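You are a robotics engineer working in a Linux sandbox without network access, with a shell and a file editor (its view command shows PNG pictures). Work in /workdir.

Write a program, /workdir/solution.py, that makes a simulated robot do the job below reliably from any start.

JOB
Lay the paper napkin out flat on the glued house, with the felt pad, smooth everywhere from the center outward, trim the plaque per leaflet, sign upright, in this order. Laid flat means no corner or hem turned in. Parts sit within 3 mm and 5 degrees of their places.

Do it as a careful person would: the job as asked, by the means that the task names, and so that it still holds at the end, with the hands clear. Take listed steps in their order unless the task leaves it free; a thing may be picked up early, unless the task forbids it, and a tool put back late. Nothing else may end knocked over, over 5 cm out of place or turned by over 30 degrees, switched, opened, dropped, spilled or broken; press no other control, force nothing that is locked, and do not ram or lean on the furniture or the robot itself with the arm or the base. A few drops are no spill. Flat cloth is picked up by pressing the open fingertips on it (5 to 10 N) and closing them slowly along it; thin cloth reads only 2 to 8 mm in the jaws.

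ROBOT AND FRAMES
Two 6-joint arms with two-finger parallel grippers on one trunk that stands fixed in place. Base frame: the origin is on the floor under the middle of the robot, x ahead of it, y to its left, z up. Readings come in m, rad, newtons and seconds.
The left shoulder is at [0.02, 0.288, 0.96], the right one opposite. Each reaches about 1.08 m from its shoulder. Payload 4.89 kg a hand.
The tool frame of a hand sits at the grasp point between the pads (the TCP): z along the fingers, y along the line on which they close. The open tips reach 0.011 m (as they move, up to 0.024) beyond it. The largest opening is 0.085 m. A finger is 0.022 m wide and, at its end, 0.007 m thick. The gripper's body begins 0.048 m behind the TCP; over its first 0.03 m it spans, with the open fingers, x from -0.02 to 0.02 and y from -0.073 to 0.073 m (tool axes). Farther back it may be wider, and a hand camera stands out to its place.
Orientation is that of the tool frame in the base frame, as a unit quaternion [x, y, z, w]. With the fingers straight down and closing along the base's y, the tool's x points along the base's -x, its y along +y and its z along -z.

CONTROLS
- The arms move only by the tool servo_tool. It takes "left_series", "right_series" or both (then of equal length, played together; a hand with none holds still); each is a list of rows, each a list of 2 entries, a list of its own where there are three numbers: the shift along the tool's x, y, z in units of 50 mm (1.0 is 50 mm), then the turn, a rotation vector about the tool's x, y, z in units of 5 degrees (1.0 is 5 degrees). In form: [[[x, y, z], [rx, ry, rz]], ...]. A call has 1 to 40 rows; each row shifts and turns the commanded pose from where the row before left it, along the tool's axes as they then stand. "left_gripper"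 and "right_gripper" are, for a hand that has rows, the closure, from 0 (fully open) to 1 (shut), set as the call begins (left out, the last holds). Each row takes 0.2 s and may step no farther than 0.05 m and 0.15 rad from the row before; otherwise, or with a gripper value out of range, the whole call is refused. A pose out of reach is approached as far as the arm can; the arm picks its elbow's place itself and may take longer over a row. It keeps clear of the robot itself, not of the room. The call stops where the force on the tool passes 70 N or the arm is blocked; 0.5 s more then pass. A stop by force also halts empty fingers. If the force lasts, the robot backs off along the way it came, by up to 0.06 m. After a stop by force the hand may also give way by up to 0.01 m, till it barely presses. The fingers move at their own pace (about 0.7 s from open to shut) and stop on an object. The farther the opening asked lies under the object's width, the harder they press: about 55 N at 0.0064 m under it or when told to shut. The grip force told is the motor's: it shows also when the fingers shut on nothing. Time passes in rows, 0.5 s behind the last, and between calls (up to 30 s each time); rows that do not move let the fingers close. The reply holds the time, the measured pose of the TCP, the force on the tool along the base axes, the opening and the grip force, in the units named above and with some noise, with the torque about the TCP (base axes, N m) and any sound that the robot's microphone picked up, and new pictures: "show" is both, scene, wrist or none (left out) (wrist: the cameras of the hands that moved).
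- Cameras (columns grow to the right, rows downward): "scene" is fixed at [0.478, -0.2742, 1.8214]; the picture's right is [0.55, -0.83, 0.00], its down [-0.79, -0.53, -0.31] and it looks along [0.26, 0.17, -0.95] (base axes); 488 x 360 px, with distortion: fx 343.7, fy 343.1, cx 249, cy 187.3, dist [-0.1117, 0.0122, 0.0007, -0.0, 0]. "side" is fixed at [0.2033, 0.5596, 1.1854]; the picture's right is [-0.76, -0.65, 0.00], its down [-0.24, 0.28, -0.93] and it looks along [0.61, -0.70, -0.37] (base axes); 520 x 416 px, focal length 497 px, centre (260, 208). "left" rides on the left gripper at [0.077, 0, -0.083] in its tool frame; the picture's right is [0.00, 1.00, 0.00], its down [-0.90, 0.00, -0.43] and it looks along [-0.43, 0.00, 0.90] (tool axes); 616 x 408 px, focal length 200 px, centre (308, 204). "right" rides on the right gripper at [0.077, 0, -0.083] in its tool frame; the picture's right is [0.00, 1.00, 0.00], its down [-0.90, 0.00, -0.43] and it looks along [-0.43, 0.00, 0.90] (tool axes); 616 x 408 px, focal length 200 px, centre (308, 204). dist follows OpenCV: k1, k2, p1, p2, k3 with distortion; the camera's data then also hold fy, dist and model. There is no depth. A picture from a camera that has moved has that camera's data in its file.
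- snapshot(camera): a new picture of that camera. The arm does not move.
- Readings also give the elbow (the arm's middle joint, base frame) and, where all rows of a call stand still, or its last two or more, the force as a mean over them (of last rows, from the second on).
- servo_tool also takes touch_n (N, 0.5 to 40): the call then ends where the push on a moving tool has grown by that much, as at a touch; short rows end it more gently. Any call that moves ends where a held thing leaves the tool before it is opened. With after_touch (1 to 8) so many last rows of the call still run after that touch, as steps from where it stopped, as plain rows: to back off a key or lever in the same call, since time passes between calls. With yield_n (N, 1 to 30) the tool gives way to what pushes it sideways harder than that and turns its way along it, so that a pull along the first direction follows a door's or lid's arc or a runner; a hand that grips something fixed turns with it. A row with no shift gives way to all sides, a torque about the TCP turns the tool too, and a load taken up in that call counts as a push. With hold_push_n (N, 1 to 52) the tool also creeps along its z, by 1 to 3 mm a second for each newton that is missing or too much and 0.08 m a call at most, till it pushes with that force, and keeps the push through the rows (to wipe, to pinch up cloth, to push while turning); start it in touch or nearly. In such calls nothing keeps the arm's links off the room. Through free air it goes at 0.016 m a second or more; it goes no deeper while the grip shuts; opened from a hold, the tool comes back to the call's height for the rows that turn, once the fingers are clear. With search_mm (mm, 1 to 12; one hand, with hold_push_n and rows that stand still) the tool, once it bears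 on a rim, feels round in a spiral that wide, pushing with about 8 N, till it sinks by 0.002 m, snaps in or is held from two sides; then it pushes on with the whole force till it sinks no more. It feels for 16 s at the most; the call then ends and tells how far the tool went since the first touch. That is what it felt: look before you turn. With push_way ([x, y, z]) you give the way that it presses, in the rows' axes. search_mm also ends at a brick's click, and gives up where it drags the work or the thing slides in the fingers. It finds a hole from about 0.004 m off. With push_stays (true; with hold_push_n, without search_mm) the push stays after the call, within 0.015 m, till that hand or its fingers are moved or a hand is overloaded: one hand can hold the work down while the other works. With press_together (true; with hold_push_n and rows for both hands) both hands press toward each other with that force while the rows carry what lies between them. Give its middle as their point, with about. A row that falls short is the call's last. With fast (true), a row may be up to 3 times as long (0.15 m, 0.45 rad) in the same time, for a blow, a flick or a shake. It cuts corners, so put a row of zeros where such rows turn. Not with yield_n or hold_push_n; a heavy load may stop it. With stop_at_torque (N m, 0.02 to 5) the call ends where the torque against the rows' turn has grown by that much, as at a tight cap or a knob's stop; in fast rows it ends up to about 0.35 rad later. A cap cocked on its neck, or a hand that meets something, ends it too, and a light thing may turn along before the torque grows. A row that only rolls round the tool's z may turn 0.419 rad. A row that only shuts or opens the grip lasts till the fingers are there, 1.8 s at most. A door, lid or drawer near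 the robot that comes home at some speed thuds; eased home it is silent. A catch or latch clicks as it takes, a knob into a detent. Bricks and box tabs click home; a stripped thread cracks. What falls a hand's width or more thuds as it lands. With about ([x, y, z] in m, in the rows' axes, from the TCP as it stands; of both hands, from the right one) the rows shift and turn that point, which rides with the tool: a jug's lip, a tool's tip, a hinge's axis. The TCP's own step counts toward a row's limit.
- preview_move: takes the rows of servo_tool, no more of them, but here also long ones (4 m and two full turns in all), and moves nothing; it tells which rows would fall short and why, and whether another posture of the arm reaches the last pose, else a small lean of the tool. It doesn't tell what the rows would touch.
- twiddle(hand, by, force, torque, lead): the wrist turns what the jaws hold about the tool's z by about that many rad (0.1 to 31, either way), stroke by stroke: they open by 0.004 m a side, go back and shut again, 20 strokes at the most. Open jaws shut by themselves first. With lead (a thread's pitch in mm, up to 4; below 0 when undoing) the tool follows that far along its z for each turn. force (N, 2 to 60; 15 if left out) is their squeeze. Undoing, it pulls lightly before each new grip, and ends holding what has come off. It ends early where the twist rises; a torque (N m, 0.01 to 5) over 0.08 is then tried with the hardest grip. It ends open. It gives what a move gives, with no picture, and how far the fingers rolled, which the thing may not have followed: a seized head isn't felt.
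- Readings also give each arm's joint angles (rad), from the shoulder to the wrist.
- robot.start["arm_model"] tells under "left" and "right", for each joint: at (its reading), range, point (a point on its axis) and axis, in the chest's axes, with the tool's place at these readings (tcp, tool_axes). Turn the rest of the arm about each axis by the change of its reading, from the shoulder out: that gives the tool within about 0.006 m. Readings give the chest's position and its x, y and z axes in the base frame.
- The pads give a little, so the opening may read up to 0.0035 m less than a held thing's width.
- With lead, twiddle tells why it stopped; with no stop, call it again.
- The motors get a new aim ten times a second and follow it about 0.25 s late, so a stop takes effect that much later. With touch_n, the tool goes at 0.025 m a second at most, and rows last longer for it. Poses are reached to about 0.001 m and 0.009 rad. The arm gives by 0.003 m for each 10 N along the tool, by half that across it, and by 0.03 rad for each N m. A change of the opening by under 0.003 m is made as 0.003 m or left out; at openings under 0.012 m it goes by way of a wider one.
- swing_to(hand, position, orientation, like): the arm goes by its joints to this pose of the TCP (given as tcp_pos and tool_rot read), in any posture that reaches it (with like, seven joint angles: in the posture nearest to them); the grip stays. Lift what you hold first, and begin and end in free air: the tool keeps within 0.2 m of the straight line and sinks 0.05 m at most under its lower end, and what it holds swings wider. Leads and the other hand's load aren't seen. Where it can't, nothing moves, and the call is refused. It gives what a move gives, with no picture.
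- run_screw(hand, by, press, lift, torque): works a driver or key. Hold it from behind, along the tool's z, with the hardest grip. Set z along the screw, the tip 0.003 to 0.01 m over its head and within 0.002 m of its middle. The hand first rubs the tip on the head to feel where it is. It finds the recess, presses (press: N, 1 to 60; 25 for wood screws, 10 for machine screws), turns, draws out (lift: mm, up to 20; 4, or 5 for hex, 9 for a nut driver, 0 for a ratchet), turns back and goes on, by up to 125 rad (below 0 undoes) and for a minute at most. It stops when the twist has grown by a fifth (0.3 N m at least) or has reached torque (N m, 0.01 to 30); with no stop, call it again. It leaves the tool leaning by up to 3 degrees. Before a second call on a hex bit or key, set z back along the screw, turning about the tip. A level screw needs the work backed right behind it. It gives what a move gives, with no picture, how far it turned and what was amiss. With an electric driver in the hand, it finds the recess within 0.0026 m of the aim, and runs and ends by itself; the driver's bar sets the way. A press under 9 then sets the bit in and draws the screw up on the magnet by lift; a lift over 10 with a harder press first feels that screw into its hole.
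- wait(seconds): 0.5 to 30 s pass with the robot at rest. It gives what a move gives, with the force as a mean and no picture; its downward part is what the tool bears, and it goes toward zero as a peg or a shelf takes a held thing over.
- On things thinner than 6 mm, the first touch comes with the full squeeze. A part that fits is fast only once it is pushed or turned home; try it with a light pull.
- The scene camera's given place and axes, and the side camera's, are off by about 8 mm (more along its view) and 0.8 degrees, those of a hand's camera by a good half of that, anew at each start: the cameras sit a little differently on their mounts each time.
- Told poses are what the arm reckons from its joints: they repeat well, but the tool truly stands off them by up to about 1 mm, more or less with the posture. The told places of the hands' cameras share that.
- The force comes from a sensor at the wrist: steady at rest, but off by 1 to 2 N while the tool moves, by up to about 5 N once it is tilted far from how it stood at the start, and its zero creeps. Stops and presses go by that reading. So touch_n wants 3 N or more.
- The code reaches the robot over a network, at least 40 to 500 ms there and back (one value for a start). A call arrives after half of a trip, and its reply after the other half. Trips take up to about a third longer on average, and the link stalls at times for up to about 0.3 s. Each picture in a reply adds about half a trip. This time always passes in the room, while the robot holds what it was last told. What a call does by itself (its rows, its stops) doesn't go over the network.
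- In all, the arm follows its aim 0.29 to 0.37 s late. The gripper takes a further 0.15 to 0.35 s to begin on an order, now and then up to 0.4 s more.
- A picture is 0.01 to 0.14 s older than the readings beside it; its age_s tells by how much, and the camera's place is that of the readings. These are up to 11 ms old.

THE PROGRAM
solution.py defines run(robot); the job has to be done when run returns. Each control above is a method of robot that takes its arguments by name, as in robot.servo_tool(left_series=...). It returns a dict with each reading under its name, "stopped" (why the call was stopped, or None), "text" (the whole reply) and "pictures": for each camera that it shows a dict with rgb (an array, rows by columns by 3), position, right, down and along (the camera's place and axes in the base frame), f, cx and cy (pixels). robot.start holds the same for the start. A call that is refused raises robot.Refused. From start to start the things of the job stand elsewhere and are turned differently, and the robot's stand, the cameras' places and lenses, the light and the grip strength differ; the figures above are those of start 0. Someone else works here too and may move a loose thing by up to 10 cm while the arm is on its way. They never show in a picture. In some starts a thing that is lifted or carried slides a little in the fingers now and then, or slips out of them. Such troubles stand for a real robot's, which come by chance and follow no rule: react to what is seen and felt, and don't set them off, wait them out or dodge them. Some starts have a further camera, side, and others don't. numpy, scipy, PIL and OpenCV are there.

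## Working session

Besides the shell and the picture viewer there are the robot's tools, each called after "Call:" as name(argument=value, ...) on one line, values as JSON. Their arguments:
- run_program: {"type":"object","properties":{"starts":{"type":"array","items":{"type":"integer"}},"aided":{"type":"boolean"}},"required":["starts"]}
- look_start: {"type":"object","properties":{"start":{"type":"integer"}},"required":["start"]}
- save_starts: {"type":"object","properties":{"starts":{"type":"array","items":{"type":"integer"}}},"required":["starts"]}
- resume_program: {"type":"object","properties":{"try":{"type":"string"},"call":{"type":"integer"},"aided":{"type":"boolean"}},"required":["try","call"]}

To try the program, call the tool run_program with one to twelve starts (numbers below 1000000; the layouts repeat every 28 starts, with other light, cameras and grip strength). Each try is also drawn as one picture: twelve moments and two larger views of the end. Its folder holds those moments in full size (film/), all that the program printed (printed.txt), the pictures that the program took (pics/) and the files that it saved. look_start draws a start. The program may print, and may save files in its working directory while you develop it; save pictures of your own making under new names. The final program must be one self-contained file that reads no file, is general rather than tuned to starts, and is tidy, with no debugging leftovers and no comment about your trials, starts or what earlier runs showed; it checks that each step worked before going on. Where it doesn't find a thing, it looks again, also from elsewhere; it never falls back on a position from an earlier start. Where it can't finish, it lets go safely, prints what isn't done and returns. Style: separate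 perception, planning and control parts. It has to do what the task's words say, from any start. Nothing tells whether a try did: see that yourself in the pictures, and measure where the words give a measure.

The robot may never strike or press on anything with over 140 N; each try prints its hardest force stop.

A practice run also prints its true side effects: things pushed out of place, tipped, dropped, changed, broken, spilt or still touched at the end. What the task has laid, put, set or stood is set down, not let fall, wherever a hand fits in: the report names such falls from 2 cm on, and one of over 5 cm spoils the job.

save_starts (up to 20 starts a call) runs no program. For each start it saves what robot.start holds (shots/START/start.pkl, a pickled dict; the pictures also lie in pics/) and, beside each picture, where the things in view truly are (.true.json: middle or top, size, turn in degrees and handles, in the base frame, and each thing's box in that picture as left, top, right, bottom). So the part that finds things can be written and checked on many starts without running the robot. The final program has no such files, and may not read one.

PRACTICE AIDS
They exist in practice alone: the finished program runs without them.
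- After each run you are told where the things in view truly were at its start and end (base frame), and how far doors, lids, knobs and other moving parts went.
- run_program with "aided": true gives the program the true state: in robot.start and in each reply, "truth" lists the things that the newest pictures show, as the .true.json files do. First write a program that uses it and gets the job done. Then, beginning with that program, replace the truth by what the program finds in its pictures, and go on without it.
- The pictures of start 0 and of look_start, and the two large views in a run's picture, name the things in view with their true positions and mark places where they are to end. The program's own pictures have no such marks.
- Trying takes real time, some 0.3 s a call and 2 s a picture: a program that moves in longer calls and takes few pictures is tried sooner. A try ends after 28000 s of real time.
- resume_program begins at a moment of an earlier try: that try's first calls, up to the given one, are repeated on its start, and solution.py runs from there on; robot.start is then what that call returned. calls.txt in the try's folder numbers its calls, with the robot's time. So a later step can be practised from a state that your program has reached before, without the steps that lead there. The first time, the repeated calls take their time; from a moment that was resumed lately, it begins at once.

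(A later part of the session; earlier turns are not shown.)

```bash
cd /workdir && wc -l src/*.py && cat src/a_head.py src/b_kit.py
```

```text
   146 src/a_head.py
   170 src/b_kit.py
   549 src/c_see.py
    54 src/d_kin.py
   490 src/e_plan.py
   146 src/f_arm.py
   331 src/g_work.py
   241 src/h_paper.py
    80 src/i_trim.py
    17 src/j_run.py
  2224 total
"""Lay and smooth the napkin on the plaque's house, then trim the plaque per leaflet.

The file has five parts: the kit and the hand as known beforehand, geometry, perception,
planning and control. Lengths are in metres and angles in degrees unless told otherwise.
A pose is a 4 x 4 matrix in the robot's base frame.
"""
import itertools
from contextlib import suppress
from dataclasses import dataclass, field, replace
from functools import cached_property, lru_cache, partial

import cv2
import numpy as np
from scipy import ndimage
from scipy.spatial import cKDTree
from scipy.spatial.transform import Rotation

MM = 0.001
UP = np.array([0.0, 0.0, 1.0])


class Trouble(Exception):
    """A step could not be done."""


class Slipped(Trouble):
    """A thing has slipped in, or out of, the hand that held it."""


# ======================================================================================
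# Geometry
# ======================================================================================

def pose_of(position=(0, 0, 0), rotation=np.eye(3)):
    pose = np.eye(4)
    pose[:3, :3], pose[:3, 3] = rotation, position
    return pose


def turned(vector):
    """The rotation matrix of a rotation vector in radians."""
    return cv2.Rodrigues(np.asarray(vector, float))[0]


def turn_of(rotation):
    """The rotation vector of a rotation matrix, in radians."""
    return Rotation.from_matrix(rotation[:3, :3]).as_rotvec()


def upright(x=0.0, y=0.0, z=0.0, yaw=0.0):
    return pose_of((x, y, z), turned(np.radians(yaw) * UP))


def yaw_of(pose):
    return heading(pose[:2, 0])


def tilt_of(pose):
    return np.degrees(np.arccos(np.clip(pose[2, 2], -1, 1)))


def inverse(pose):
    return pose_of(-pose[:3, :3].T @ pose[:3, 3], pose[:3, :3].T)


def transform(pose, points):
    return np.asarray(points) @ pose[:3, :3].T + pose[:3, 3]


def shifted(pose, shift):
    return pose_of(pose[:3, 3] + shift, pose[:3, :3])


def raised(pose, height):
    return shifted(pose, height * UP)


def backed(pose, length):
    """The pose of a hand that has gone back along its fingers."""
    return pose @ upright(z=-length)


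def nudged(pose, step):
    """The pose after a shift and a turn (radians) in its own axes."""
    return pose @ pose_of(step[:3], turned(step[3:6]))


def distance(a, b):
    return np.linalg.norm(a[:3, 3] - b[:3, 3])


def level_distance(a, b):
    return np.linalg.norm(a[:2, 3] - b[:2, 3])


def angle_between(a, b):
    return np.degrees(np.linalg.norm(turn_of(a[:3, :3].T @ b[:3, :3])))


def nearest_turned(poses, pose):
    """Of some poses, the one that is turned least from a given one."""
    return min(poses, key=lambda option: angle_between(option, pose))


def unit(vector):
    return vector / np.linalg.norm(vector, axis=-1, keepdims=True)


def at_height(points, z):
    return np.column_stack([points, np.broadcast_to(z, len(points))])


def heading(direction):
    return np.degrees(np.arctan2(direction[1], direction[0]))


def hand_down(yaw, lean=0.0):
    """Tool axes with the fingers down and the camera behind them as seen along the yaw.

    With a lean the fingers point that much forward and the camera comes down.
    """
    lean = turned([0, -np.radians(lean), 0])
    return turned(np.radians(yaw) * UP) @ lean @ np.diag([-1.0, 1.0, -1.0])


def leaning(direction, angle):
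    """The rotation that swings what points down toward a level direction."""
    return turned(np.radians(angle) * unit(np.cross([*direction[:2], 0], UP)))


def along_outline(outline, spacing):
    """Points round a polygon: its corners, and more between them so that none is far from the next."""
    return np.vstack([np.linspace(a, b, int(np.linalg.norm(b - a) / spacing) + 1, endpoint=False)
                      for a, b in zip(outline, np.roll(outline, -1, axis=0))])


def outline_distance(outline, points):
    """Distance of points in the plane from a polygon, negative inside it."""
    sides = np.roll(outline, -1, axis=0) - outline
    offset = points[:, None] - outline
    along = np.clip((offset * sides).sum(2) / (sides ** 2).sum(1), 0, 1)
    gap = np.linalg.norm(offset - along[..., None] * sides, axis=2).min(1)
    spans = (offset[..., 1] < 0) != (offset[..., 1] < sides[:, 1])
    left = (sides[:, 0] * offset[..., 1] > sides[:, 1] * offset[..., 0]) == (sides[:, 1] > 0)
    return np.where((spans & left).sum(1) % 2, -gap, gap)


# ======================================================================================
# The kit, as the leaflet draws it, and the hand
# ======================================================================================

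TABLE = 0.740
BOARD_TOP = 18 * MM
HOUSE_TOP = 38 * MM
PEG_HEIGHT = 8 * MM


def polygon(*corners):
    return np.array(corners, float) * MM


def rectangle(length, width):
    x, y = length / 2, width / 2
    return polygon((-x, -y), (x, -y), (x, y), (-x, y))


def mirrored(*right_half):
    """A polygon from its right half, listed from the bottom up."""
    return polygon(*right_half, *[(-x, y) for x, y in reversed(right_half) if x])


def rosette(radii, count):
    angles = np.pi / 2 + 2 * np.pi * np.arange(count) / count
    return np.resize(radii, count)[:, None] * np.column_stack([np.cos(angles), np.sin(angles)]) * MM


@dataclass(frozen=True, eq=False)
class Shape:
    """A prism on its own xy plane that looks the same after `symmetry` turns about z."""
    name: str
    outline: np.ndarray
    height: float
    colour: str
    symmetry: int = 1
    base: float = 0.0

    @property
    def radius(self):
        return np.linalg.norm(self.outline, axis=1).max()

    @property
    def corners(self):
        return np.vstack([at_height(self.outline, self.base), at_height(self.outline, self.height)])

    @property
    def turns(self):
        return [upright(yaw=360 * k / self.symmetry) for k in range(self.symmetry)]

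    @cached_property
    def rests(self):
        """Its poses on a floor: upright, and then toppled onto each long side with its length along x."""
        rests = [np.eye(4)]
        for a, b in zip(self.outline, np.roll(self.outline, -1, axis=0)):
            if np.linalg.norm(b - a) > 40 * MM and self.height > 10 * MM:
                along = np.append(unit(b - a), 0)
                axes = np.array([along, -UP, np.cross(UP, along)])
                low, high = np.percentile(self.corners @ axes.T, (0, 100), axis=0)
                rests.append(pose_of(-low - (high - low) / 2 * (1 - UP), axes))
        return rests

    @cached_property
    def top(self):
        """Points all over its top."""
        steps = np.arange(-self.radius, self.radius, max(4 * MM, self.radius / 25))
        grid = np.stack(np.meshgrid(steps, steps), axis=-1).reshape(-1, 2)
        inner = grid[outline_distance(self.outline, grid) < 0]
        return at_height(np.vstack([inner, along_outline(self.outline, 3 * MM)]), self.height)


GABLE = mirrored((54, -84), (54, 24), (0, 84))
BOARD = Shape("board", rectangle(268.5, 278.5), BOARD_TOP, "board")
HOUSE = Shape("house", GABLE, HOUSE_TOP, "white", base=BOARD_TOP)
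NAPKIN = Shape("napkin", GABLE, 0.5 * MM, "checked")
PAD = Shape("felt pad", mirrored((21.5, -13.5), (23.5, -11.5), (23.5, 11.5), (21.5, 13.5)),
            37.5 * MM, "teal", 2, base=5.5 * MM)  # its handle, which stands on the felt
CHIMNEY = Shape("chimney", polygon((11, -38.5), (11, 38.5), (-11, 38.5), (-11, -14.5)),
                30 * MM, "red")
SLAT = Shape("roof slat", mirrored((42, -7), (57.5, 7)), 32 * MM, "dark")
TREE = Shape("tree", mirrored((8, -41), (8, -23), (25, -23), (11.5, 0), (19, 0), (8, 19), (13, 19),
                              (0, 41)), 26 * MM, "green")
STAR = Shape("star", rosette((26, 13), 10), 20 * MM, "gold", 5)
DISC = Shape("snowflake disc", rosette((21,), 36), 20 * MM, "blue", 6)
SIGN = Shape("sign", rectangle(100, 26), 20 * MM, "cream")
LETTERS = (polygon((-33, -8), (-33, 8), (-21, -8), (-21, 8)),
           polygon((-7.5, 8.5), (-13, 6), (-14.5, 0), (-13, -6), (-7.5, -8.5), (-2, -6), (-0.5, 0),
                   (-2, 6), (-7.5, 8.5)),
           polygon((17, 8), (7.5, 8), (7.5, 0), (14, 0), (7.5, 0), (7.5, -8), (17, -8)),
           polygon((26, 8), (26, -8), (36, -8)))


@dataclass(frozen=True, eq=False)
class Place:
    """Where a trimming belongs on the plaque, whose y points to the roof's ridge."""
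    shape: Shape
    pose: np.ndarray


PLACES = [Place(shape, upright(x * MM, y * MM, BOARD_TOP, yaw)) for shape, x, y, yaw in (
    (CHIMNEY, 47.1, 93, 0), (SLAT, 34.8, 62.5, -48), (SLAT, -34.8, 62.5, 48), (TREE, 102, -51, 0),
    (TREE, -102, -51, 0), (DISC, 104, 98, 0), (STAR, -95, 98, 0), (SIGN, 0, -120, 0))]  # in order
LOOSE = (NAPKIN, PAD, CHIMNEY, STAR, DISC, SLAT, SLAT, TREE, TREE, SIGN)  # the plainest first


@dataclass(frozen=True)
class Grip:
    """A way to take a thing, in its own axes and in millimetres."""
    x: float
    y: float
    yaw: float    # of the direction square to the line on which the fingers close
    width: float
    tips: float   # how high above its bottom the fingers end
    cost: float = 0.0


PINCH = Grip(0, 70, 90, 1.6, 0)
RIM_GRIP = Grip(0, 0, 0, 28, 5.1)  # the fingertips bear on the rim of the pad's felt
GRIPS = {PAD: [Grip(x, 0, 0, 28, 12, abs(x) / 10) for x in (0, -13, 13)],
         CHIMNEY: [Grip(0, 10.5, 90, 22, 8)],
         SLAT: [Grip(x, 0, 0, 14, 22.5, abs(x) / 30) for x in (0, -32, 35)],
         TREE: [Grip(0, 4, 90, 38, 4), Grip(12.5, 9, 21.3, 68.7, 4, 1.5),
                Grip(-12.5, 9, -21.3, 68.7, 4, 1.5)],
         STAR: [Grip(0, 4, 90, 49.5, 4)],
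         DISC: [Grip(0, 0, yaw, 42, 4) for yaw in (0, 20, 40)],
         SIGN: [Grip(x, 0, 0, 26, 4, abs(x) / 15) for x in (0, -20, 20)]}

HANDS = ("left", "right")
FULL_OPENING = 85 * MM
CAMERA = np.array([77, 0, -83]) * MM


def other_hand(side):
    return HANDS[side == "left"]


def tip_reach(opening):
    """How far the fingertips stand beyond the TCP."""
    return np.interp(opening / MM, [0, 17, 25, 34, 42.5, 51, 59, 68, 77, 85],
                     [23.9, 24.3, 24.1, 23.4, 21.9, 20.6, 19.1, 16.8, 13.8, 10.9]) * MM


def hand_boxes(opening):
    """The hand as boxes in the tool frame, each by its low and high corner; finger pads first."""
    inner, tip = opening / 2 / MM, tip_reach(opening) / MM
    finger = [((-11, inner, tip - 38), (11, inner + 8, tip)),
              ((-11, inner, tip - 38), (11, inner + 13, tip - 10)),
              ((-14, inner, tip - 46), (14, inner + 18, tip - 34)),
              ((-14, inner, tip - 66), (14, inner + 31, tip - 45)),
              ((-20, 10 + max(inner - 25, 0), -95), (20, max(inner + 31, 66), tip - 60))]
    boxes = []
    for (x0, y0, z0), (x1, y1, z1) in finger:
        boxes += [((x0, y0, z0), (x1, y1, z1)), ((x0, -y1, z0), (x1, -y0, z1))]
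    boxes += [((-20, -30, -80), (20, 30, -58)), ((-36, -48, -200), (36, 48, -70)),
              ((-59, -25, -130), (-30, 25, -72)), ((38, -22, -125), (100, 22, -75))]
    return np.array(boxes, float) * MM


def box_corners(box):
    return np.array(list(itertools.product(*box.T)))


def box_points(box, spacing):
    """Points all over the faces of a box."""
    steps = [np.linspace(low, high, int((high - low) / spacing) + 2) for low, high in box.T]
    points = np.array(list(itertools.product(*steps)))
    return points[((points == box[0]) | (points == box[1])).any(1)]
```

```bash
cd /workdir && cat src/c_see.py
```

```text
# ======================================================================================
# Perception
# ======================================================================================

@dataclass(eq=False)
class Eye:
    """What is learnt about one hand's camera: how it truly sits, and the tint it gives the table."""
    mount: np.ndarray
    error: np.ndarray = field(default_factory=lambda: np.eye(4))
    wood: np.ndarray = None


@dataclass(frozen=True)
class Area:
    """A rectangle in a plane, cut into square cells; rows run along y."""
    low: tuple
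    high: tuple
    cell: float

    @classmethod
    def around(cls, centre, reach, cell):
        return cls(tuple(centre[:2] - reach), tuple(centre[:2] + reach), cell)

    @property
    def points(self):
        x, y = (np.arange(low, high + 1e-9, self.cell) for low, high in zip(self.low, self.high))
        return np.stack(np.meshgrid(x, y), axis=-1)

    @property
    def spots(self):
        return self.points.reshape(-1, 2)

    def index(self, points):
        return (np.asarray(points)[..., :2] - self.low) / self.cell


WORKTOP = Area((0.54, -0.72), (1.10, 0.56), 2 * MM)


def ramp(value, zero, one):
    return np.clip((value - zero) / (one - zero), 0, 1)


def likeness_of(colour, warm, yellow, light):
    """How much a tint (log red/green, log green/blue, log green, over the table's) is a colour."""
    grey = ramp(yellow, -0.14, -0.28) * ramp(warm, -0.50, -0.36)
    recipes = {
        "red": lambda: ramp(warm, 0.18, 0.48),
        "green": lambda: ramp(warm, -0.22, -0.44) * ramp(yellow, -0.30, -0.20),
        "teal": lambda: ramp(warm, -0.22, -0.46) * ramp(yellow, -0.08, -0.20) * ramp(yellow, -0.6, -0.45),
        "gold": lambda: ramp(yellow, 0.10, 0.34),
        "blue": lambda: ramp(yellow, -0.22, -0.44) * ramp(warm, 0.1, -0.1) * ramp(warm - yellow, -0.1, 0.1),
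        "dark": lambda: np.maximum(grey * ramp(light, -0.25, -0.55), ramp(light, -1.15, -1.55))
        * ramp(abs(warm + 0.16), 0.34, 0.22),
        "cream": lambda: ramp(yellow, -0.12, -0.24) * ramp(warm, -0.42, -0.30) * ramp(light, -0.8, -0.45),
        "white": lambda: grey * ramp(warm, 0.02, -0.08) * ramp(light, -0.8, -0.45),
        "checked": lambda: grey * ramp(warm, 0.1, 0.0) * ramp(yellow, -0.6, -0.48),
        "board": lambda: ramp(yellow + warm + 0.3 * light, -0.02, -0.32),
        "table": lambda: ramp(abs(yellow - 0.02), 0.20, 0.12) * ramp(abs(warm), 0.13, 0.08)
        * ramp(light - cv2.medianBlur(np.uint8(50 * light + 150), 31) / 50 + 3, -0.45, -0.30),
    }
    return recipes[colour]().astype(np.float32)


def camera_pose(picture):
    axes = np.column_stack([picture["right"], picture["down"], picture["along"]])
    return pose_of(picture["position"], Rotation.from_matrix(axes).as_matrix())


def sample(image, pixels):
    """The image's values at pixel coordinates, given as an array of rows of them."""
    return cv2.remap(image, (pixels - 0.5).astype(np.float32), None, cv2.INTER_LINEAR)


def fill(image, corners, value=1):
    cv2.fillPoly(image, [np.round(np.clip(corners, -4e3, 4e3) * 16).astype(np.int32)], value, shift=4)


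class View:
    """One picture of a hand's camera."""

    def __init__(self, picture, eye, opening):
        self.eye, self.opening = eye, opening
        self.rgb = picture["rgb"].astype(np.float32)
        self.told = camera_pose(picture)
        self.focal, self.centre = picture["f"], np.array([picture["cx"], picture["cy"]])
        logs = np.log(cv2.GaussianBlur(self.rgb, (0, 0), 0.7) + 8)
        self.tint = np.dstack([logs[..., 0] - logs[..., 1], logs[..., 1] - logs[..., 2], logs[..., 1]])
        self._likeness = {}

    @property
    def pose(self):
        return self.told @ self.eye.error

    @property
    def tool(self):
        return self.told @ inverse(self.eye.mount)

    def project(self, points):
        seen = transform(inverse(self.pose), points)
        return seen[..., :2] / np.maximum(seen[..., 2:], 1e-3) * self.focal + self.centre

    def clear(self, margin=3, blockers=()):
        """Where the picture isn't hidden by the hand or by any (shape, pose) of the blockers."""
        hand = np.zeros(self.rgb.shape[:2], np.uint8)
        hand[[0, -1]] = hand[:, [0, -1]] = 1
        for shape, pose in blockers:
            hand |= silhouette(shape, pose, self)
        for box in hand_boxes(self.opening)[:-2]:
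            corners = box_corners(box)
            corners[:, 2] = np.maximum(corners[:, 2], -0.1)
            pixels = self.project(transform(self.tool, corners)).astype(np.float32)
            fill(hand, cv2.convexHull(pixels)[:, 0] - 0.5)
        return 1 - cv2.dilate(hand, np.ones((2 * margin + 1,) * 2, np.uint8))

    def likeness(self, colour):
        if colour not in self._likeness:
            warm, yellow = np.moveaxis(self.tint[..., :2] - self.eye.wood, 2, 0)
            wood = (abs(warm) < 0.1) & (abs(yellow) < 0.15)
            light = self.tint[..., 2] - np.percentile(self.tint[wood, 2] if wood.any() else 5.0, 80)
            self._likeness[colour] = likeness_of(colour, warm, yellow, light)
        return self._likeness[colour]

    def pixels_of(self, area, plane):
        """Where the cells of an area in the xy plane of a pose lie in the picture."""
        points = area.points
        return self.project(transform(plane, np.dstack([points, np.zeros(points.shape[:2])])))


def table_tint(views):
    """The commonest tint on the worktop, which is that of the table's wood."""
    area = replace(WORKTOP, cell=5 * MM)
    tints = []
    for view in views:
        pixels = view.pixels_of(area, upright(z=TABLE))
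        tints.append(sample(view.tint, pixels)[sample(view.clear(12), pixels) > 0][:, :2])
    tints = np.vstack(tints)
    tints = tints[tints.sum(1) > np.percentile(tints.sum(1), 40)]
    middle = np.median(tints, axis=0)
    return np.median(tints[np.linalg.norm(tints - middle, axis=1) < 0.1], axis=0)


def draw_prism(image, pixels):
    """Fills the picture of a prism, given by its bottom corners and then its top corners."""
    bottom, top = np.split(pixels, 2)
    for face in (bottom, top, *np.stack([bottom, top, np.roll(top, 1, 0), np.roll(bottom, 1, 0)], 1)):
        fill(image, face)


def silhouette(shape, pose, view):
    mask = np.zeros(view.rgb.shape[:2], np.uint8)
    draw_prism(mask, view.project(transform(pose, shape.corners)) - 0.5)
    return mask


def contour(shape, pose, view, clear):
    """Points on the visible rim of a shape, with their pixels and the outward normals there."""
    eye = transform(inverse(pose), view.pose[:3, 3])
    here, ahead = shape.outline, np.roll(shape.outline, -1, axis=0)
    outward = unit(ahead - here) @ [[0, -1], [1, 0]]
    facing = ((eye[:2] - here) * outward).sum(1) > 0
    edges = []
    for a, b, normal, faces, last in zip(here, ahead, outward, facing, np.roll(facing, 1)):
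        if faces != (eye[2] > shape.height):
            edges.append(([*a, shape.height], [*b, shape.height], [*-normal, -1]))
        if faces != (eye[2] < shape.base):
            edges.append(([*a, shape.base], [*b, shape.base], [*-normal, 1]))
        if faces != last:
            edges.append(([*a, shape.base], [*a, shape.height], [*unit(b - a), 0]))
    points, along, inward = [], [], []
    for a, b, inside in np.array(edges):
        length = np.linalg.norm(b - a)
        count = int(length * view.focal / np.linalg.norm((a + b) / 2 - eye) / 2.5) + 1
        points.append(a + (np.arange(count)[:, None] + 0.5) / count * (b - a))
        along.append(np.tile((b - a) / length, (count, 1)))
        inward.append(np.tile(inside, (count, 1)))
    points, along, inward = (np.vstack(part) for part in (points, along, inward))
    pixels, ahead, within = (view.project(transform(pose, points + 0.1 * MM * step))
                             for step in (0, along, inward))
    normals = unit(ahead - pixels + 1e-9) @ [[0, -1], [1, 0]]
    normals *= -np.sign(((within - pixels) * normals).sum(1, keepdims=True))
    beside = np.stack([pixels, pixels + 2.5 * normals], axis=1)
    shown = sample(clear, beside).all(1) & (sample(silhouette(shape, pose, view), beside)[:, 1] == 0)
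    return points[shown], pixels[shown], normals[shown]


def find_edges(view, colour, pixels, normals, search):
    """How far along each normal the colour ends, and how plainly. A short search is a fine one."""
    step, side = 0.25, 10
    offsets = np.arange(-search - side * step, search + side * step + 0.01, step)
    line = pixels[:, None] + offsets[:, None] * normals[:, None]
    like = sample(view.likeness(colour), line)
    contrast = ndimage.correlate1d(like, np.r_[np.ones(side), 0, -np.ones(side)] / side, axis=1)
    if search > 2:
        plain = contrast * (1 - 0.4 * abs(offsets) / search)
    else:
        tones = sample(view.rgb, line)
        across = unit(tones[:, 4:side + 2].mean(1) - tones[:, -side - 2:-4].mean(1) + 1e-6)
        plain = -ndimage.gaussian_filter1d((tones * across[:, None]).sum(2), 2.0, axis=1, order=1)
    best = plain[:, side:-side].argmax(1) + side
    before, peak, after = (plain[np.arange(len(best)), best + k] for k in (-1, 0, 1))
    between = np.clip(0.5 * (before - after) / np.minimum(before - 2 * peak + after, -1e-6), -1, 1)
    return offsets[best] + step * between, ramp(contrast[np.arange(len(best)), best], 0.1, 0.4)


@dataclass
class Fit:
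    pose: np.ndarray
    support: float  # the share of the visible rim that lies on an edge of the right colour
    length: float   # the visible rim, in points


def best_fit(fits):
    return max(fits, key=lambda fit: fit.support, default=Fit(np.eye(4), 0.0, 0))


FOUND = 0.4  # the least support of a fit that is believed

# How far a thing may well be from where it is thought to be: three shifts, three turns in radians.
ON_TABLE = np.array([20 * MM, 20 * MM, 0, 0, 0, 0.5])
LEVEL = np.array([3 * MM, 3 * MM, 0.2 * MM, 0.002, 0.002, 0.05])
ANYHOW = np.array([10 * MM, 10 * MM, 10 * MM, 0.3, 0.3, 0.3])
SLID = np.array([6 * MM, 1 * MM, 6 * MM, 0.01, 0.2, 0.04])


def fit_pose(bodies, pose, views, spread=ON_TABLE, searches=(8, 4, 2, 2), axes=np.eye(3),
             calibrate=False, blockers=()):
    """Moves a rigid group of (shape, place in the group) till its rims lie on the pictures' edges.

    `spread` is how far it may well be off, in shifts along and turns (radians) about `axes`.
    With `calibrate`, the views are of one camera, and the way it sits is corrected too.
    `blockers` are (shape, pose) of things in front of the group.
    """
    spread = np.r_[spread, np.repeat([8 * MM, 0.015], 3) * calibrate, 0.4]
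    total = np.zeros(13)
    for search in searches:
        matches, rim = [], 0
        for view in views:
            clear = view.clear(3, blockers)
            for shape, place in bodies:
                points, pixels, normals = contour(shape, pose @ place, view, clear)
                if len(points):
                    offsets, weights = find_edges(view, shape.colour, pixels, normals, search)
                    edges = pixels + offsets[:, None] * normals
                    matches.append((view, transform(place, points), edges, normals, weights))
                    rim += len(points)
        if rim < 8:
            return Fit(pose, 0.0, rim)
        weights = np.concatenate([match[-1] for match in matches])
        for _ in range(4):
            misses, slopes = (np.concatenate(part) for part in
                              zip(*(edge_misses(pose, axes, *match[:-1]) for match in matches)))
            misses -= total[12]
            trust = weights / (1 + (misses / (0.3 * search)) ** 2)
            slopes = slopes * spread
            normal = slopes.T @ (slopes * trust[:, None]) + np.eye(13)
            pull = slopes.T @ (trust * misses) + total / np.maximum(spread, 1e-12)
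            step = -np.linalg.solve(normal, pull) * spread
            total += step
            pose = pose_of(pose[:3, 3] + axes @ step[:3], turned(axes @ step[3:6]) @ pose[:3, :3])
            if calibrate:
                views[0].eye.error = nudged(views[0].eye.error, step[6:12])
    return Fit(pose, np.mean(weights * ramp(abs(misses), 1.3, 0.7)), rim)


def edge_misses(pose, axes, view, points, edges, normals):
    """By how many pixels the points miss their edges, and how that changes with the unknowns."""
    arms = points @ pose[:3, :3].T
    seen = transform(inverse(view.pose), arms + pose[:3, 3])
    flat = seen[:, :2] / seen[:, 2:]
    misses = ((flat * view.focal + view.centre - edges) * normals).sum(1)
    in_camera = np.column_stack([normals, -(normals * flat).sum(1)]) * view.focal / seen[:, 2:]
    in_base = in_camera @ view.pose[:3, :3].T
    return misses, np.column_stack([in_base @ axes, np.cross(arms, in_base) @ axes, -in_camera,
                                    -np.cross(seen, in_camera), -np.ones(len(seen))])


def colour_map(colour, views, area, z):
    """The likeness to a colour on a level plane, from the views that look down on it best."""
    total = weight = 1e-9
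    for view in views:
        pixels = view.pixels_of(area, upright(z=z))
        aside = np.linalg.norm(area.points - view.pose[:2, 3], axis=2) / (view.pose[2, 3] - z)
        share = sample(view.clear(), pixels) / (1 + aside ** 2) ** 5
        total, weight = total + share * sample(view.likeness(colour), pixels), weight + share
    return (total / weight * (weight > 1e-8)).astype(np.float32)


def covered(shape, pose, area, margin):
    """The cells of an area that lie under a thing or within a margin of it."""
    mask = np.zeros(area.points.shape[:2], np.uint8)
    draw_prism(mask, area.index(transform(pose, shape.corners)))
    return cv2.distanceTransform(1 - mask, cv2.DIST_L2, 3) * area.cell <= margin


def stencil(shape, pose, cell):
    """Weights that answer to a shape's footprint and to its lack just round it."""
    corners = transform(pose, shape.corners)[:, :2] / cell
    half = int(abs(corners).max()) + 7
    inside = np.zeros((2 * half + 1,) * 2, np.uint8)
    draw_prism(inside, corners + half)
    gap = cv2.distanceTransform(1 - inside, cv2.DIST_L2, 3) * cell
    border = (gap > 2 * MM) & (gap < 10 * MM)
    return (inside / inside.sum() - border / border.sum()).astype(np.float32)


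def sightings(shape, views, area, floor=TABLE, rest=np.eye(4), count=3, avoid=()):
    """The likeliest poses of a shape that lies in a given way on a floor, the best first.

    `avoid` holds the (shape, pose) of other things, which it is not to be mistaken for.
    """
    heights = transform(rest, shape.corners)[:, 2]
    evidence = colour_map(shape.colour, views, area, floor + (heights.min() + heights.max()) / 2)
    yaws = np.arange(0, 360 / (shape.symmetry if tilt_of(rest) < 1 else 1), 8.0)
    answers = np.array([cv2.filter2D(evidence, -1, stencil(shape, upright(yaw=yaw) @ rest, area.cell),
                                     borderType=cv2.BORDER_CONSTANT) for yaw in yaws])
    best, points, found = answers.max(0), area.points, []
    for other, pose in avoid:
        best[covered(other, pose, area, 3 * MM)] = 0
    for _ in range(count):
        row, column = np.unravel_index(best.argmax(), best.shape)
        if best[row, column] < 0.25:
            break
        window = np.s_[max(row - 8, 0):row + 9, max(column - 8, 0):column + 9]
        by_yaw = answers[(slice(None), *window)].reshape(len(yaws), -1)
        peaks = by_yaw.max(1)
        peaks[peaks < ndimage.maximum_filter1d(peaks, 5, mode="wrap")] = 0
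        starts = [upright(*points[window].reshape(-1, 2)[by_yaw[k].argmax()], floor, yaws[k])
                  for k in np.argsort(-peaks)[:4] if peaks[k] > 0.7 * peaks.max()]
        near = nearest_views(views, starts[0])
        fit = best_fit(fit_pose([(shape, rest)], start, near) for start in starts)
        fit = Fit(fit.pose @ rest, fit.support * ramp(peaks.max(), -0.6, 1), fit.length)
        if all(distance(fit.pose, other.pose) > 15 * MM for other in found):
            found.append(fit)
        best[covered(shape, starts[0] @ rest, area, 10 * MM)] = 0
    return sorted(found, key=lambda fit: -fit.support)


def find_things(views, plaque):
    """The likeliest pose of each loose thing that shows in the views, as (shape, pose)."""
    found = []
    for shape in dict.fromkeys(LOOSE):
        count = LOOSE.count(shape)
        fits = sightings(shape, views, WORKTOP, count=count + 2, avoid=[(BOARD, plaque), *found])
        found += [(shape, fit.pose) for fit in fits[:count]]
    return found


def find_again(shape, views, area, solids, sure=0.7):
    """Sightings of a thing in any of its rests on the table, the board or the house, the best first.

    `solids` are the (shape, pose) of the board, the house and then all the other things.
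    A sighting with the support `sure` ends the search.
    """
    found = []
    for rest, (level, floor) in itertools.product(shape.rests, enumerate((0, BOARD_TOP, HOUSE_TOP))):
        for fit in sightings(shape, views, area, TABLE + floor, rest, 2, avoid=solids[level:]):
            under, pose = solids[max(level - 1, 0)]
            if not level or outline_distance(under.outline, (inverse(pose) @ fit.pose)[None, :2, 3]) < 0:
                found.append(fit)
        if any(fit.support > sure for fit in found):
            break
    note("again", shape.name, [("%.2f t%.0f" % (fit.support, tilt_of(fit.pose)), truth_error(shape, fit.pose)) for fit in sorted(found, key=lambda fit: -fit.support)[:2]])
    return sorted(found, key=lambda fit: -fit.support)


def find_upset(shape, views, area, solids):
    """The best fit, in views from several sides, of a thing that may have toppled or lean on something."""
    alike = [(other, pose) for other, pose in solids if other is shape]
    fit_from = partial(fit_pose, [(shape, np.eye(4))], views=views, blockers=alike)
    starts = [fit.pose for fit in find_again(shape, views, area, solids, sure=1)[:5]]
    level = best_fit(fit_from(start) for start in starts)
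    free = best_fit(fit_from(raised(start, height), spread=ANYHOW, searches=(14, 10, 6, 4, 2, 2))
                    for start in starts for height in (0, 8 * MM))
    note("upset %.2f %.2f" % (level.support, free.support), truth_error(shape, level.pose), truth_error(shape, free.pose), "%.0f %.0f" % (tilt_of(level.pose), tilt_of(free.pose)))
    return free if free.support > level.support + 0.1 else level


def find_plaque(assembly, guess, view, blockers):
    """The plaque with all that is on it, where it was or else a hand's width or so from there."""
    def fit_from(shift):
        return fit_pose(assembly, shifted(guess, (*shift, 0)), [view], searches=(14, 8, 4, 2, 2),
                        blockers=blockers)
    fit = fit_from((0, 0))
    if fit.support > FOUND:
        return fit
    return best_fit(map(fit_from, Area.around(np.zeros(2), 0.1, 0.025).spots))


def fit_held(shape, guess, view, alike):
    """The pose of a thing in the fingers. It is taken to sit level unless it has plainly slid.

    `alike` are the (shape, pose) of things behind it that have its colour.
    """
    fit_from = partial(fit_pose, [(shape, np.eye(4))], views=[view], blockers=alike)
    level = fit_from(guess, spread=LEVEL, searches=(12, 6, 3, 2, 2))
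    starts = [shifted(guess, (along * view.tool[:3, 0] - down * UP) * MM)
              for along in (-6, 0, 6) for down in (0, 4, 8)]
    slid = best_fit(fit_from(start, spread=SLID, searches=(8, 4, 2, 2), axes=view.tool[:3, :3])
                    for start in starts)
    note("held", shape.name, "%.2f %.2f" % (level.support, slid.support), brief(inverse(guess) @ level.pose), brief(inverse(guess) @ slid.pose))
    if distance(level.pose, guess) > 3 * MM and level.support < 0.6:
        level = Fit(guess, 0.0, 0)
    has_slid = shape is not PAD and slid.support > max(level.support + 0.05, 0.7) and (
        slid.support > level.support + 0.12 or angle_between(slid.pose, guess) > 4)
    fit = slid if has_slid else level
    return replace(fit, pose=read_marking(DISC, fit.pose, view)) if shape is DISC else fit


def nearest_views(views, pose, count=2):
    def remoteness(view):
        shown = sample(view.clear(10), view.project(pose[None, None, :3, 3]))[0, 0]
        return distance(view.pose, pose) + (not shown)
    return sorted(views, key=remoteness)[:count]


def top_face(shape, pose, view, area):
    """The green channel of a part's top, laid out in the part's own axes."""
    return sample(view.rgb[..., 1], view.pixels_of(area, pose @ upright(z=shape.height)))


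def read_marking(shape, pose, view):
    """The pose turned so that the lettering or the snowflake stands upright in it."""
    if shape is SIGN:
        area = Area((-40 * MM, -10 * MM), (40 * MM, 10 * MM), 0.5 * MM)
        letters = np.zeros(area.points.shape[:2], np.float32)
        cv2.polylines(letters, [np.int32(area.index(stroke)) for stroke in LETTERS], False, 1, 3)
        letters = cv2.GaussianBlur(letters, (0, 0), 2)
        face = top_face(shape, pose, view, area)
        ink = cv2.GaussianBlur(face, (0, 0), 10) - face
        return pose @ upright(yaw=180 * ((ink * letters).sum() < (ink[::-1, ::-1] * letters).sum()))
    if shape is DISC:
        area = Area.around(np.zeros(2), 17 * MM, 0.5 * MM)
        spots = area.points @ [1, 1j]
        ring = (abs(spots) > 12 * MM) & (abs(spots) < 16.5 * MM)
        light = top_face(shape, pose, view, area)[ring]
        arms = ((light - light.mean()) * np.exp(6j * np.angle(spots[ring] / 1j))).sum()
        return pose @ upright(yaw=np.degrees(np.angle(arms)) / 6)
    return pose


def tell_underside(shape, pose, view):
    """The pose of a toppled thing, or its twin with top and bottom swapped, whichever the view shows.

    Peg holes and the pad's felt are on the bottom, and the sign's letters are on top.
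    """
    if shape is CHIMNEY:
        return pose
    faces_top = transform(inverse(pose), view.pose[:3, 3])[2] > shape.height
    inner = shape.top[outline_distance(shape.outline, shape.top[:, :2]) < -2.5 * MM, :2]
    spots = (inner[:, None] + Area.around(np.zeros(2), 1 * MM, 1 * MM).spots).reshape(-1, 2)
    face = transform(pose, at_height(spots, shape.height if faces_top else shape.base))
    stains = sample(view.likeness(shape.colour), view.project(face[None])) < 0.5
    shows_top = stains.mean() > 0.08 if shape is SIGN else not stains.any()
    note("underside", faces_top, shows_top, "%.3f" % stains.mean())
    swap = pose_of((shape.base + shape.height) * UP, turned([0, np.pi, 0]))
    return pose if shows_top == faces_top else pose @ swap


def sits(place, plaque, view, fitted):
    """Whether the view shows a trimming in its place."""
    shape, expected = place.shape, plaque @ place.pose
    before = [(other.shape, plaque @ other.pose) for other in fitted if other is not place]
    fit = fit_pose([(shape, np.eye(4))], expected, [view], searches=(6, 4, 2, 2), blockers=before)
    pose = read_marking(shape, fit.pose, view)
    note("  sits", shape.name[:4], "%.2f %d" % (fit.support, fit.length), brief(inverse(expected) @ pose), truth_place(shape, place.pose))
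    turn = angle_between(nearest_turned([pose @ turn for turn in shape.turns], expected), expected)
    return fit.support > FOUND and distance(pose, expected) < 3.5 * MM and turn < 3.5


class Print:
    """The napkin's pattern as it showed on the table, by which it is found again on the house."""
    AREA = Area((-54 * MM, -84 * MM), (54 * MM, 84 * MM), 1 * MM)
    SEARCH = Area((-76 * MM, -106 * MM), (76 * MM, 106 * MM), 1 * MM)

    def __init__(self, view, pose):
        self.pattern = self.tones(view, pose, self.AREA)
        self.depth = -outline_distance(GABLE, self.AREA.spots).reshape(self.pattern.shape)

    @staticmethod
    def tones(view, pose, area):
        face = sample(view.rgb[..., 1], view.pixels_of(area, pose @ upright(z=NAPKIN.height)))
        return cv2.GaussianBlur(np.log(face + 30), (0, 0), 1.5)

    def match(self, view, guess):
        scores = cv2.matchTemplate(self.tones(view, guess, self.SEARCH), self.pattern, cv2.TM_CCOEFF_NORMED,
                                   mask=np.float32(self.depth > 2 * MM))
        scores = cv2.resize(np.nan_to_num(scores, posinf=0), None, fx=3, fy=3, interpolation=cv2.INTER_CUBIC)
        row, column = np.array(np.unravel_index(scores.argmax(), scores.shape)) - len(scores) // 2
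        return Fit(guess @ upright(column * MM / 3, row * MM / 3), float(scores.max()), 0)

    def find(self, view, guess):
        """Where the napkin lies near a pose; the support tells how well its pattern shows."""
        for yaws in (np.arange(-24, 25, 3), np.arange(-2, 2.1, 0.25)):
            fit = best_fit(self.match(view, guess @ upright(yaw=yaw)) for yaw in yaws)
            guess = fit.pose
        return fit

    def flaw(self, view, pose):
        """How much the worst patch of the napkin differs from its pattern; a fold gives about 1."""
        inside = self.depth > 5 * MM
        seen, known = ((tones - tones[inside].mean()) / tones[inside].std()
                       for tones in (self.tones(view, pose, self.AREA), self.pattern))
        span = np.ones((9, 9), np.uint8)
        beyond = np.maximum(seen - cv2.dilate(known, span), cv2.erode(known, span) - seen)
        return ndimage.uniform_filter(np.maximum(beyond, 0) * inside, 9).max() / np.ptp(known[inside])


def survey_clutter(views, known, plaque):
    """Points on top of whatever stands about besides the known things, and points of bare table.

    What hides the table from most views stands on it: if slim it is taken to be tall, if broad to
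    be low, and behind the plaque it is the leaflet, which leans back. A cabinet adjoins the table's
    near right corner.
    """
    area = Area((0.48, -0.85), (1.20, 0.65), 5 * MM)
    levels = np.array([0, 10, 20]) * MM
    shown, bare = np.zeros((2, len(levels), *area.points.shape[:2]))
    for view in views:
        clear = view.clear(6, known)
        wood = cv2.erode(view.likeness("table"), np.ones((3, 3), np.uint8)) * clear
        for level, z in enumerate(levels):
            pixels = view.pixels_of(area, upright(z=TABLE + z))
            shown[level] += sample(clear, pixels) > 0
            bare[level] += sample(wood, pixels) > 0.5
    x, y = np.moveaxis(area.points, 2, 0)
    front = x[0, first_rise(bare[0], shown[0], abs(y) < 0.45, axis=0)]
    end = y[first_rise(bare[0], shown[0], (x > front) & (x < 1.0), axis=1), 0]
    top = (x > front + 0.012) & (y > end + 0.012)
    hidden = (shown > 4 * bare) & top
    solid = hidden.all(0) & ndimage.binary_opening(hidden[0], np.ones((2, 2)))
    for shape, pose in known:
        solid &= ~covered(shape, pose, area, 22 * MM)
    broad = ndimage.binary_dilation(ndimage.binary_opening(solid, np.ones((7, 7))), iterations=4)
    heights = ndimage.binary_dilation(solid, iterations=2) * np.where(broad, 35 * MM, 70 * MM)
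    behind = (x > plaque[0, 3] + 0.13) & (abs(y - plaque[1, 3]) < 0.36)
    leaflet = np.logical_or.accumulate(ndimage.binary_opening(solid & behind, np.ones((5, 3))), 1)
    heights[behind] = 1.5 * area.cell * np.cumsum(leaflet, axis=1)[behind]
    heights[(x < front + 0.03) & (y < end - 0.01)] = 0.175
    standing = (heights > 0) & (heights < 0.25)
    inland = (x > front + 0.06) & (y > end + 0.06) & (heights == 0)
    return at_height(area.points[standing], TABLE + heights[standing]), area.points[inland]


def first_rise(bare, shown, within, axis):
    """The first column or row of a map at which the table's top begins."""
    share = (bare * within).sum(axis) / np.maximum((shown * within).sum(axis), 40)
    return np.argmax(ndimage.minimum_filter1d(share, 3) > 0.7 * np.percentile(share, 85)) - 1
```

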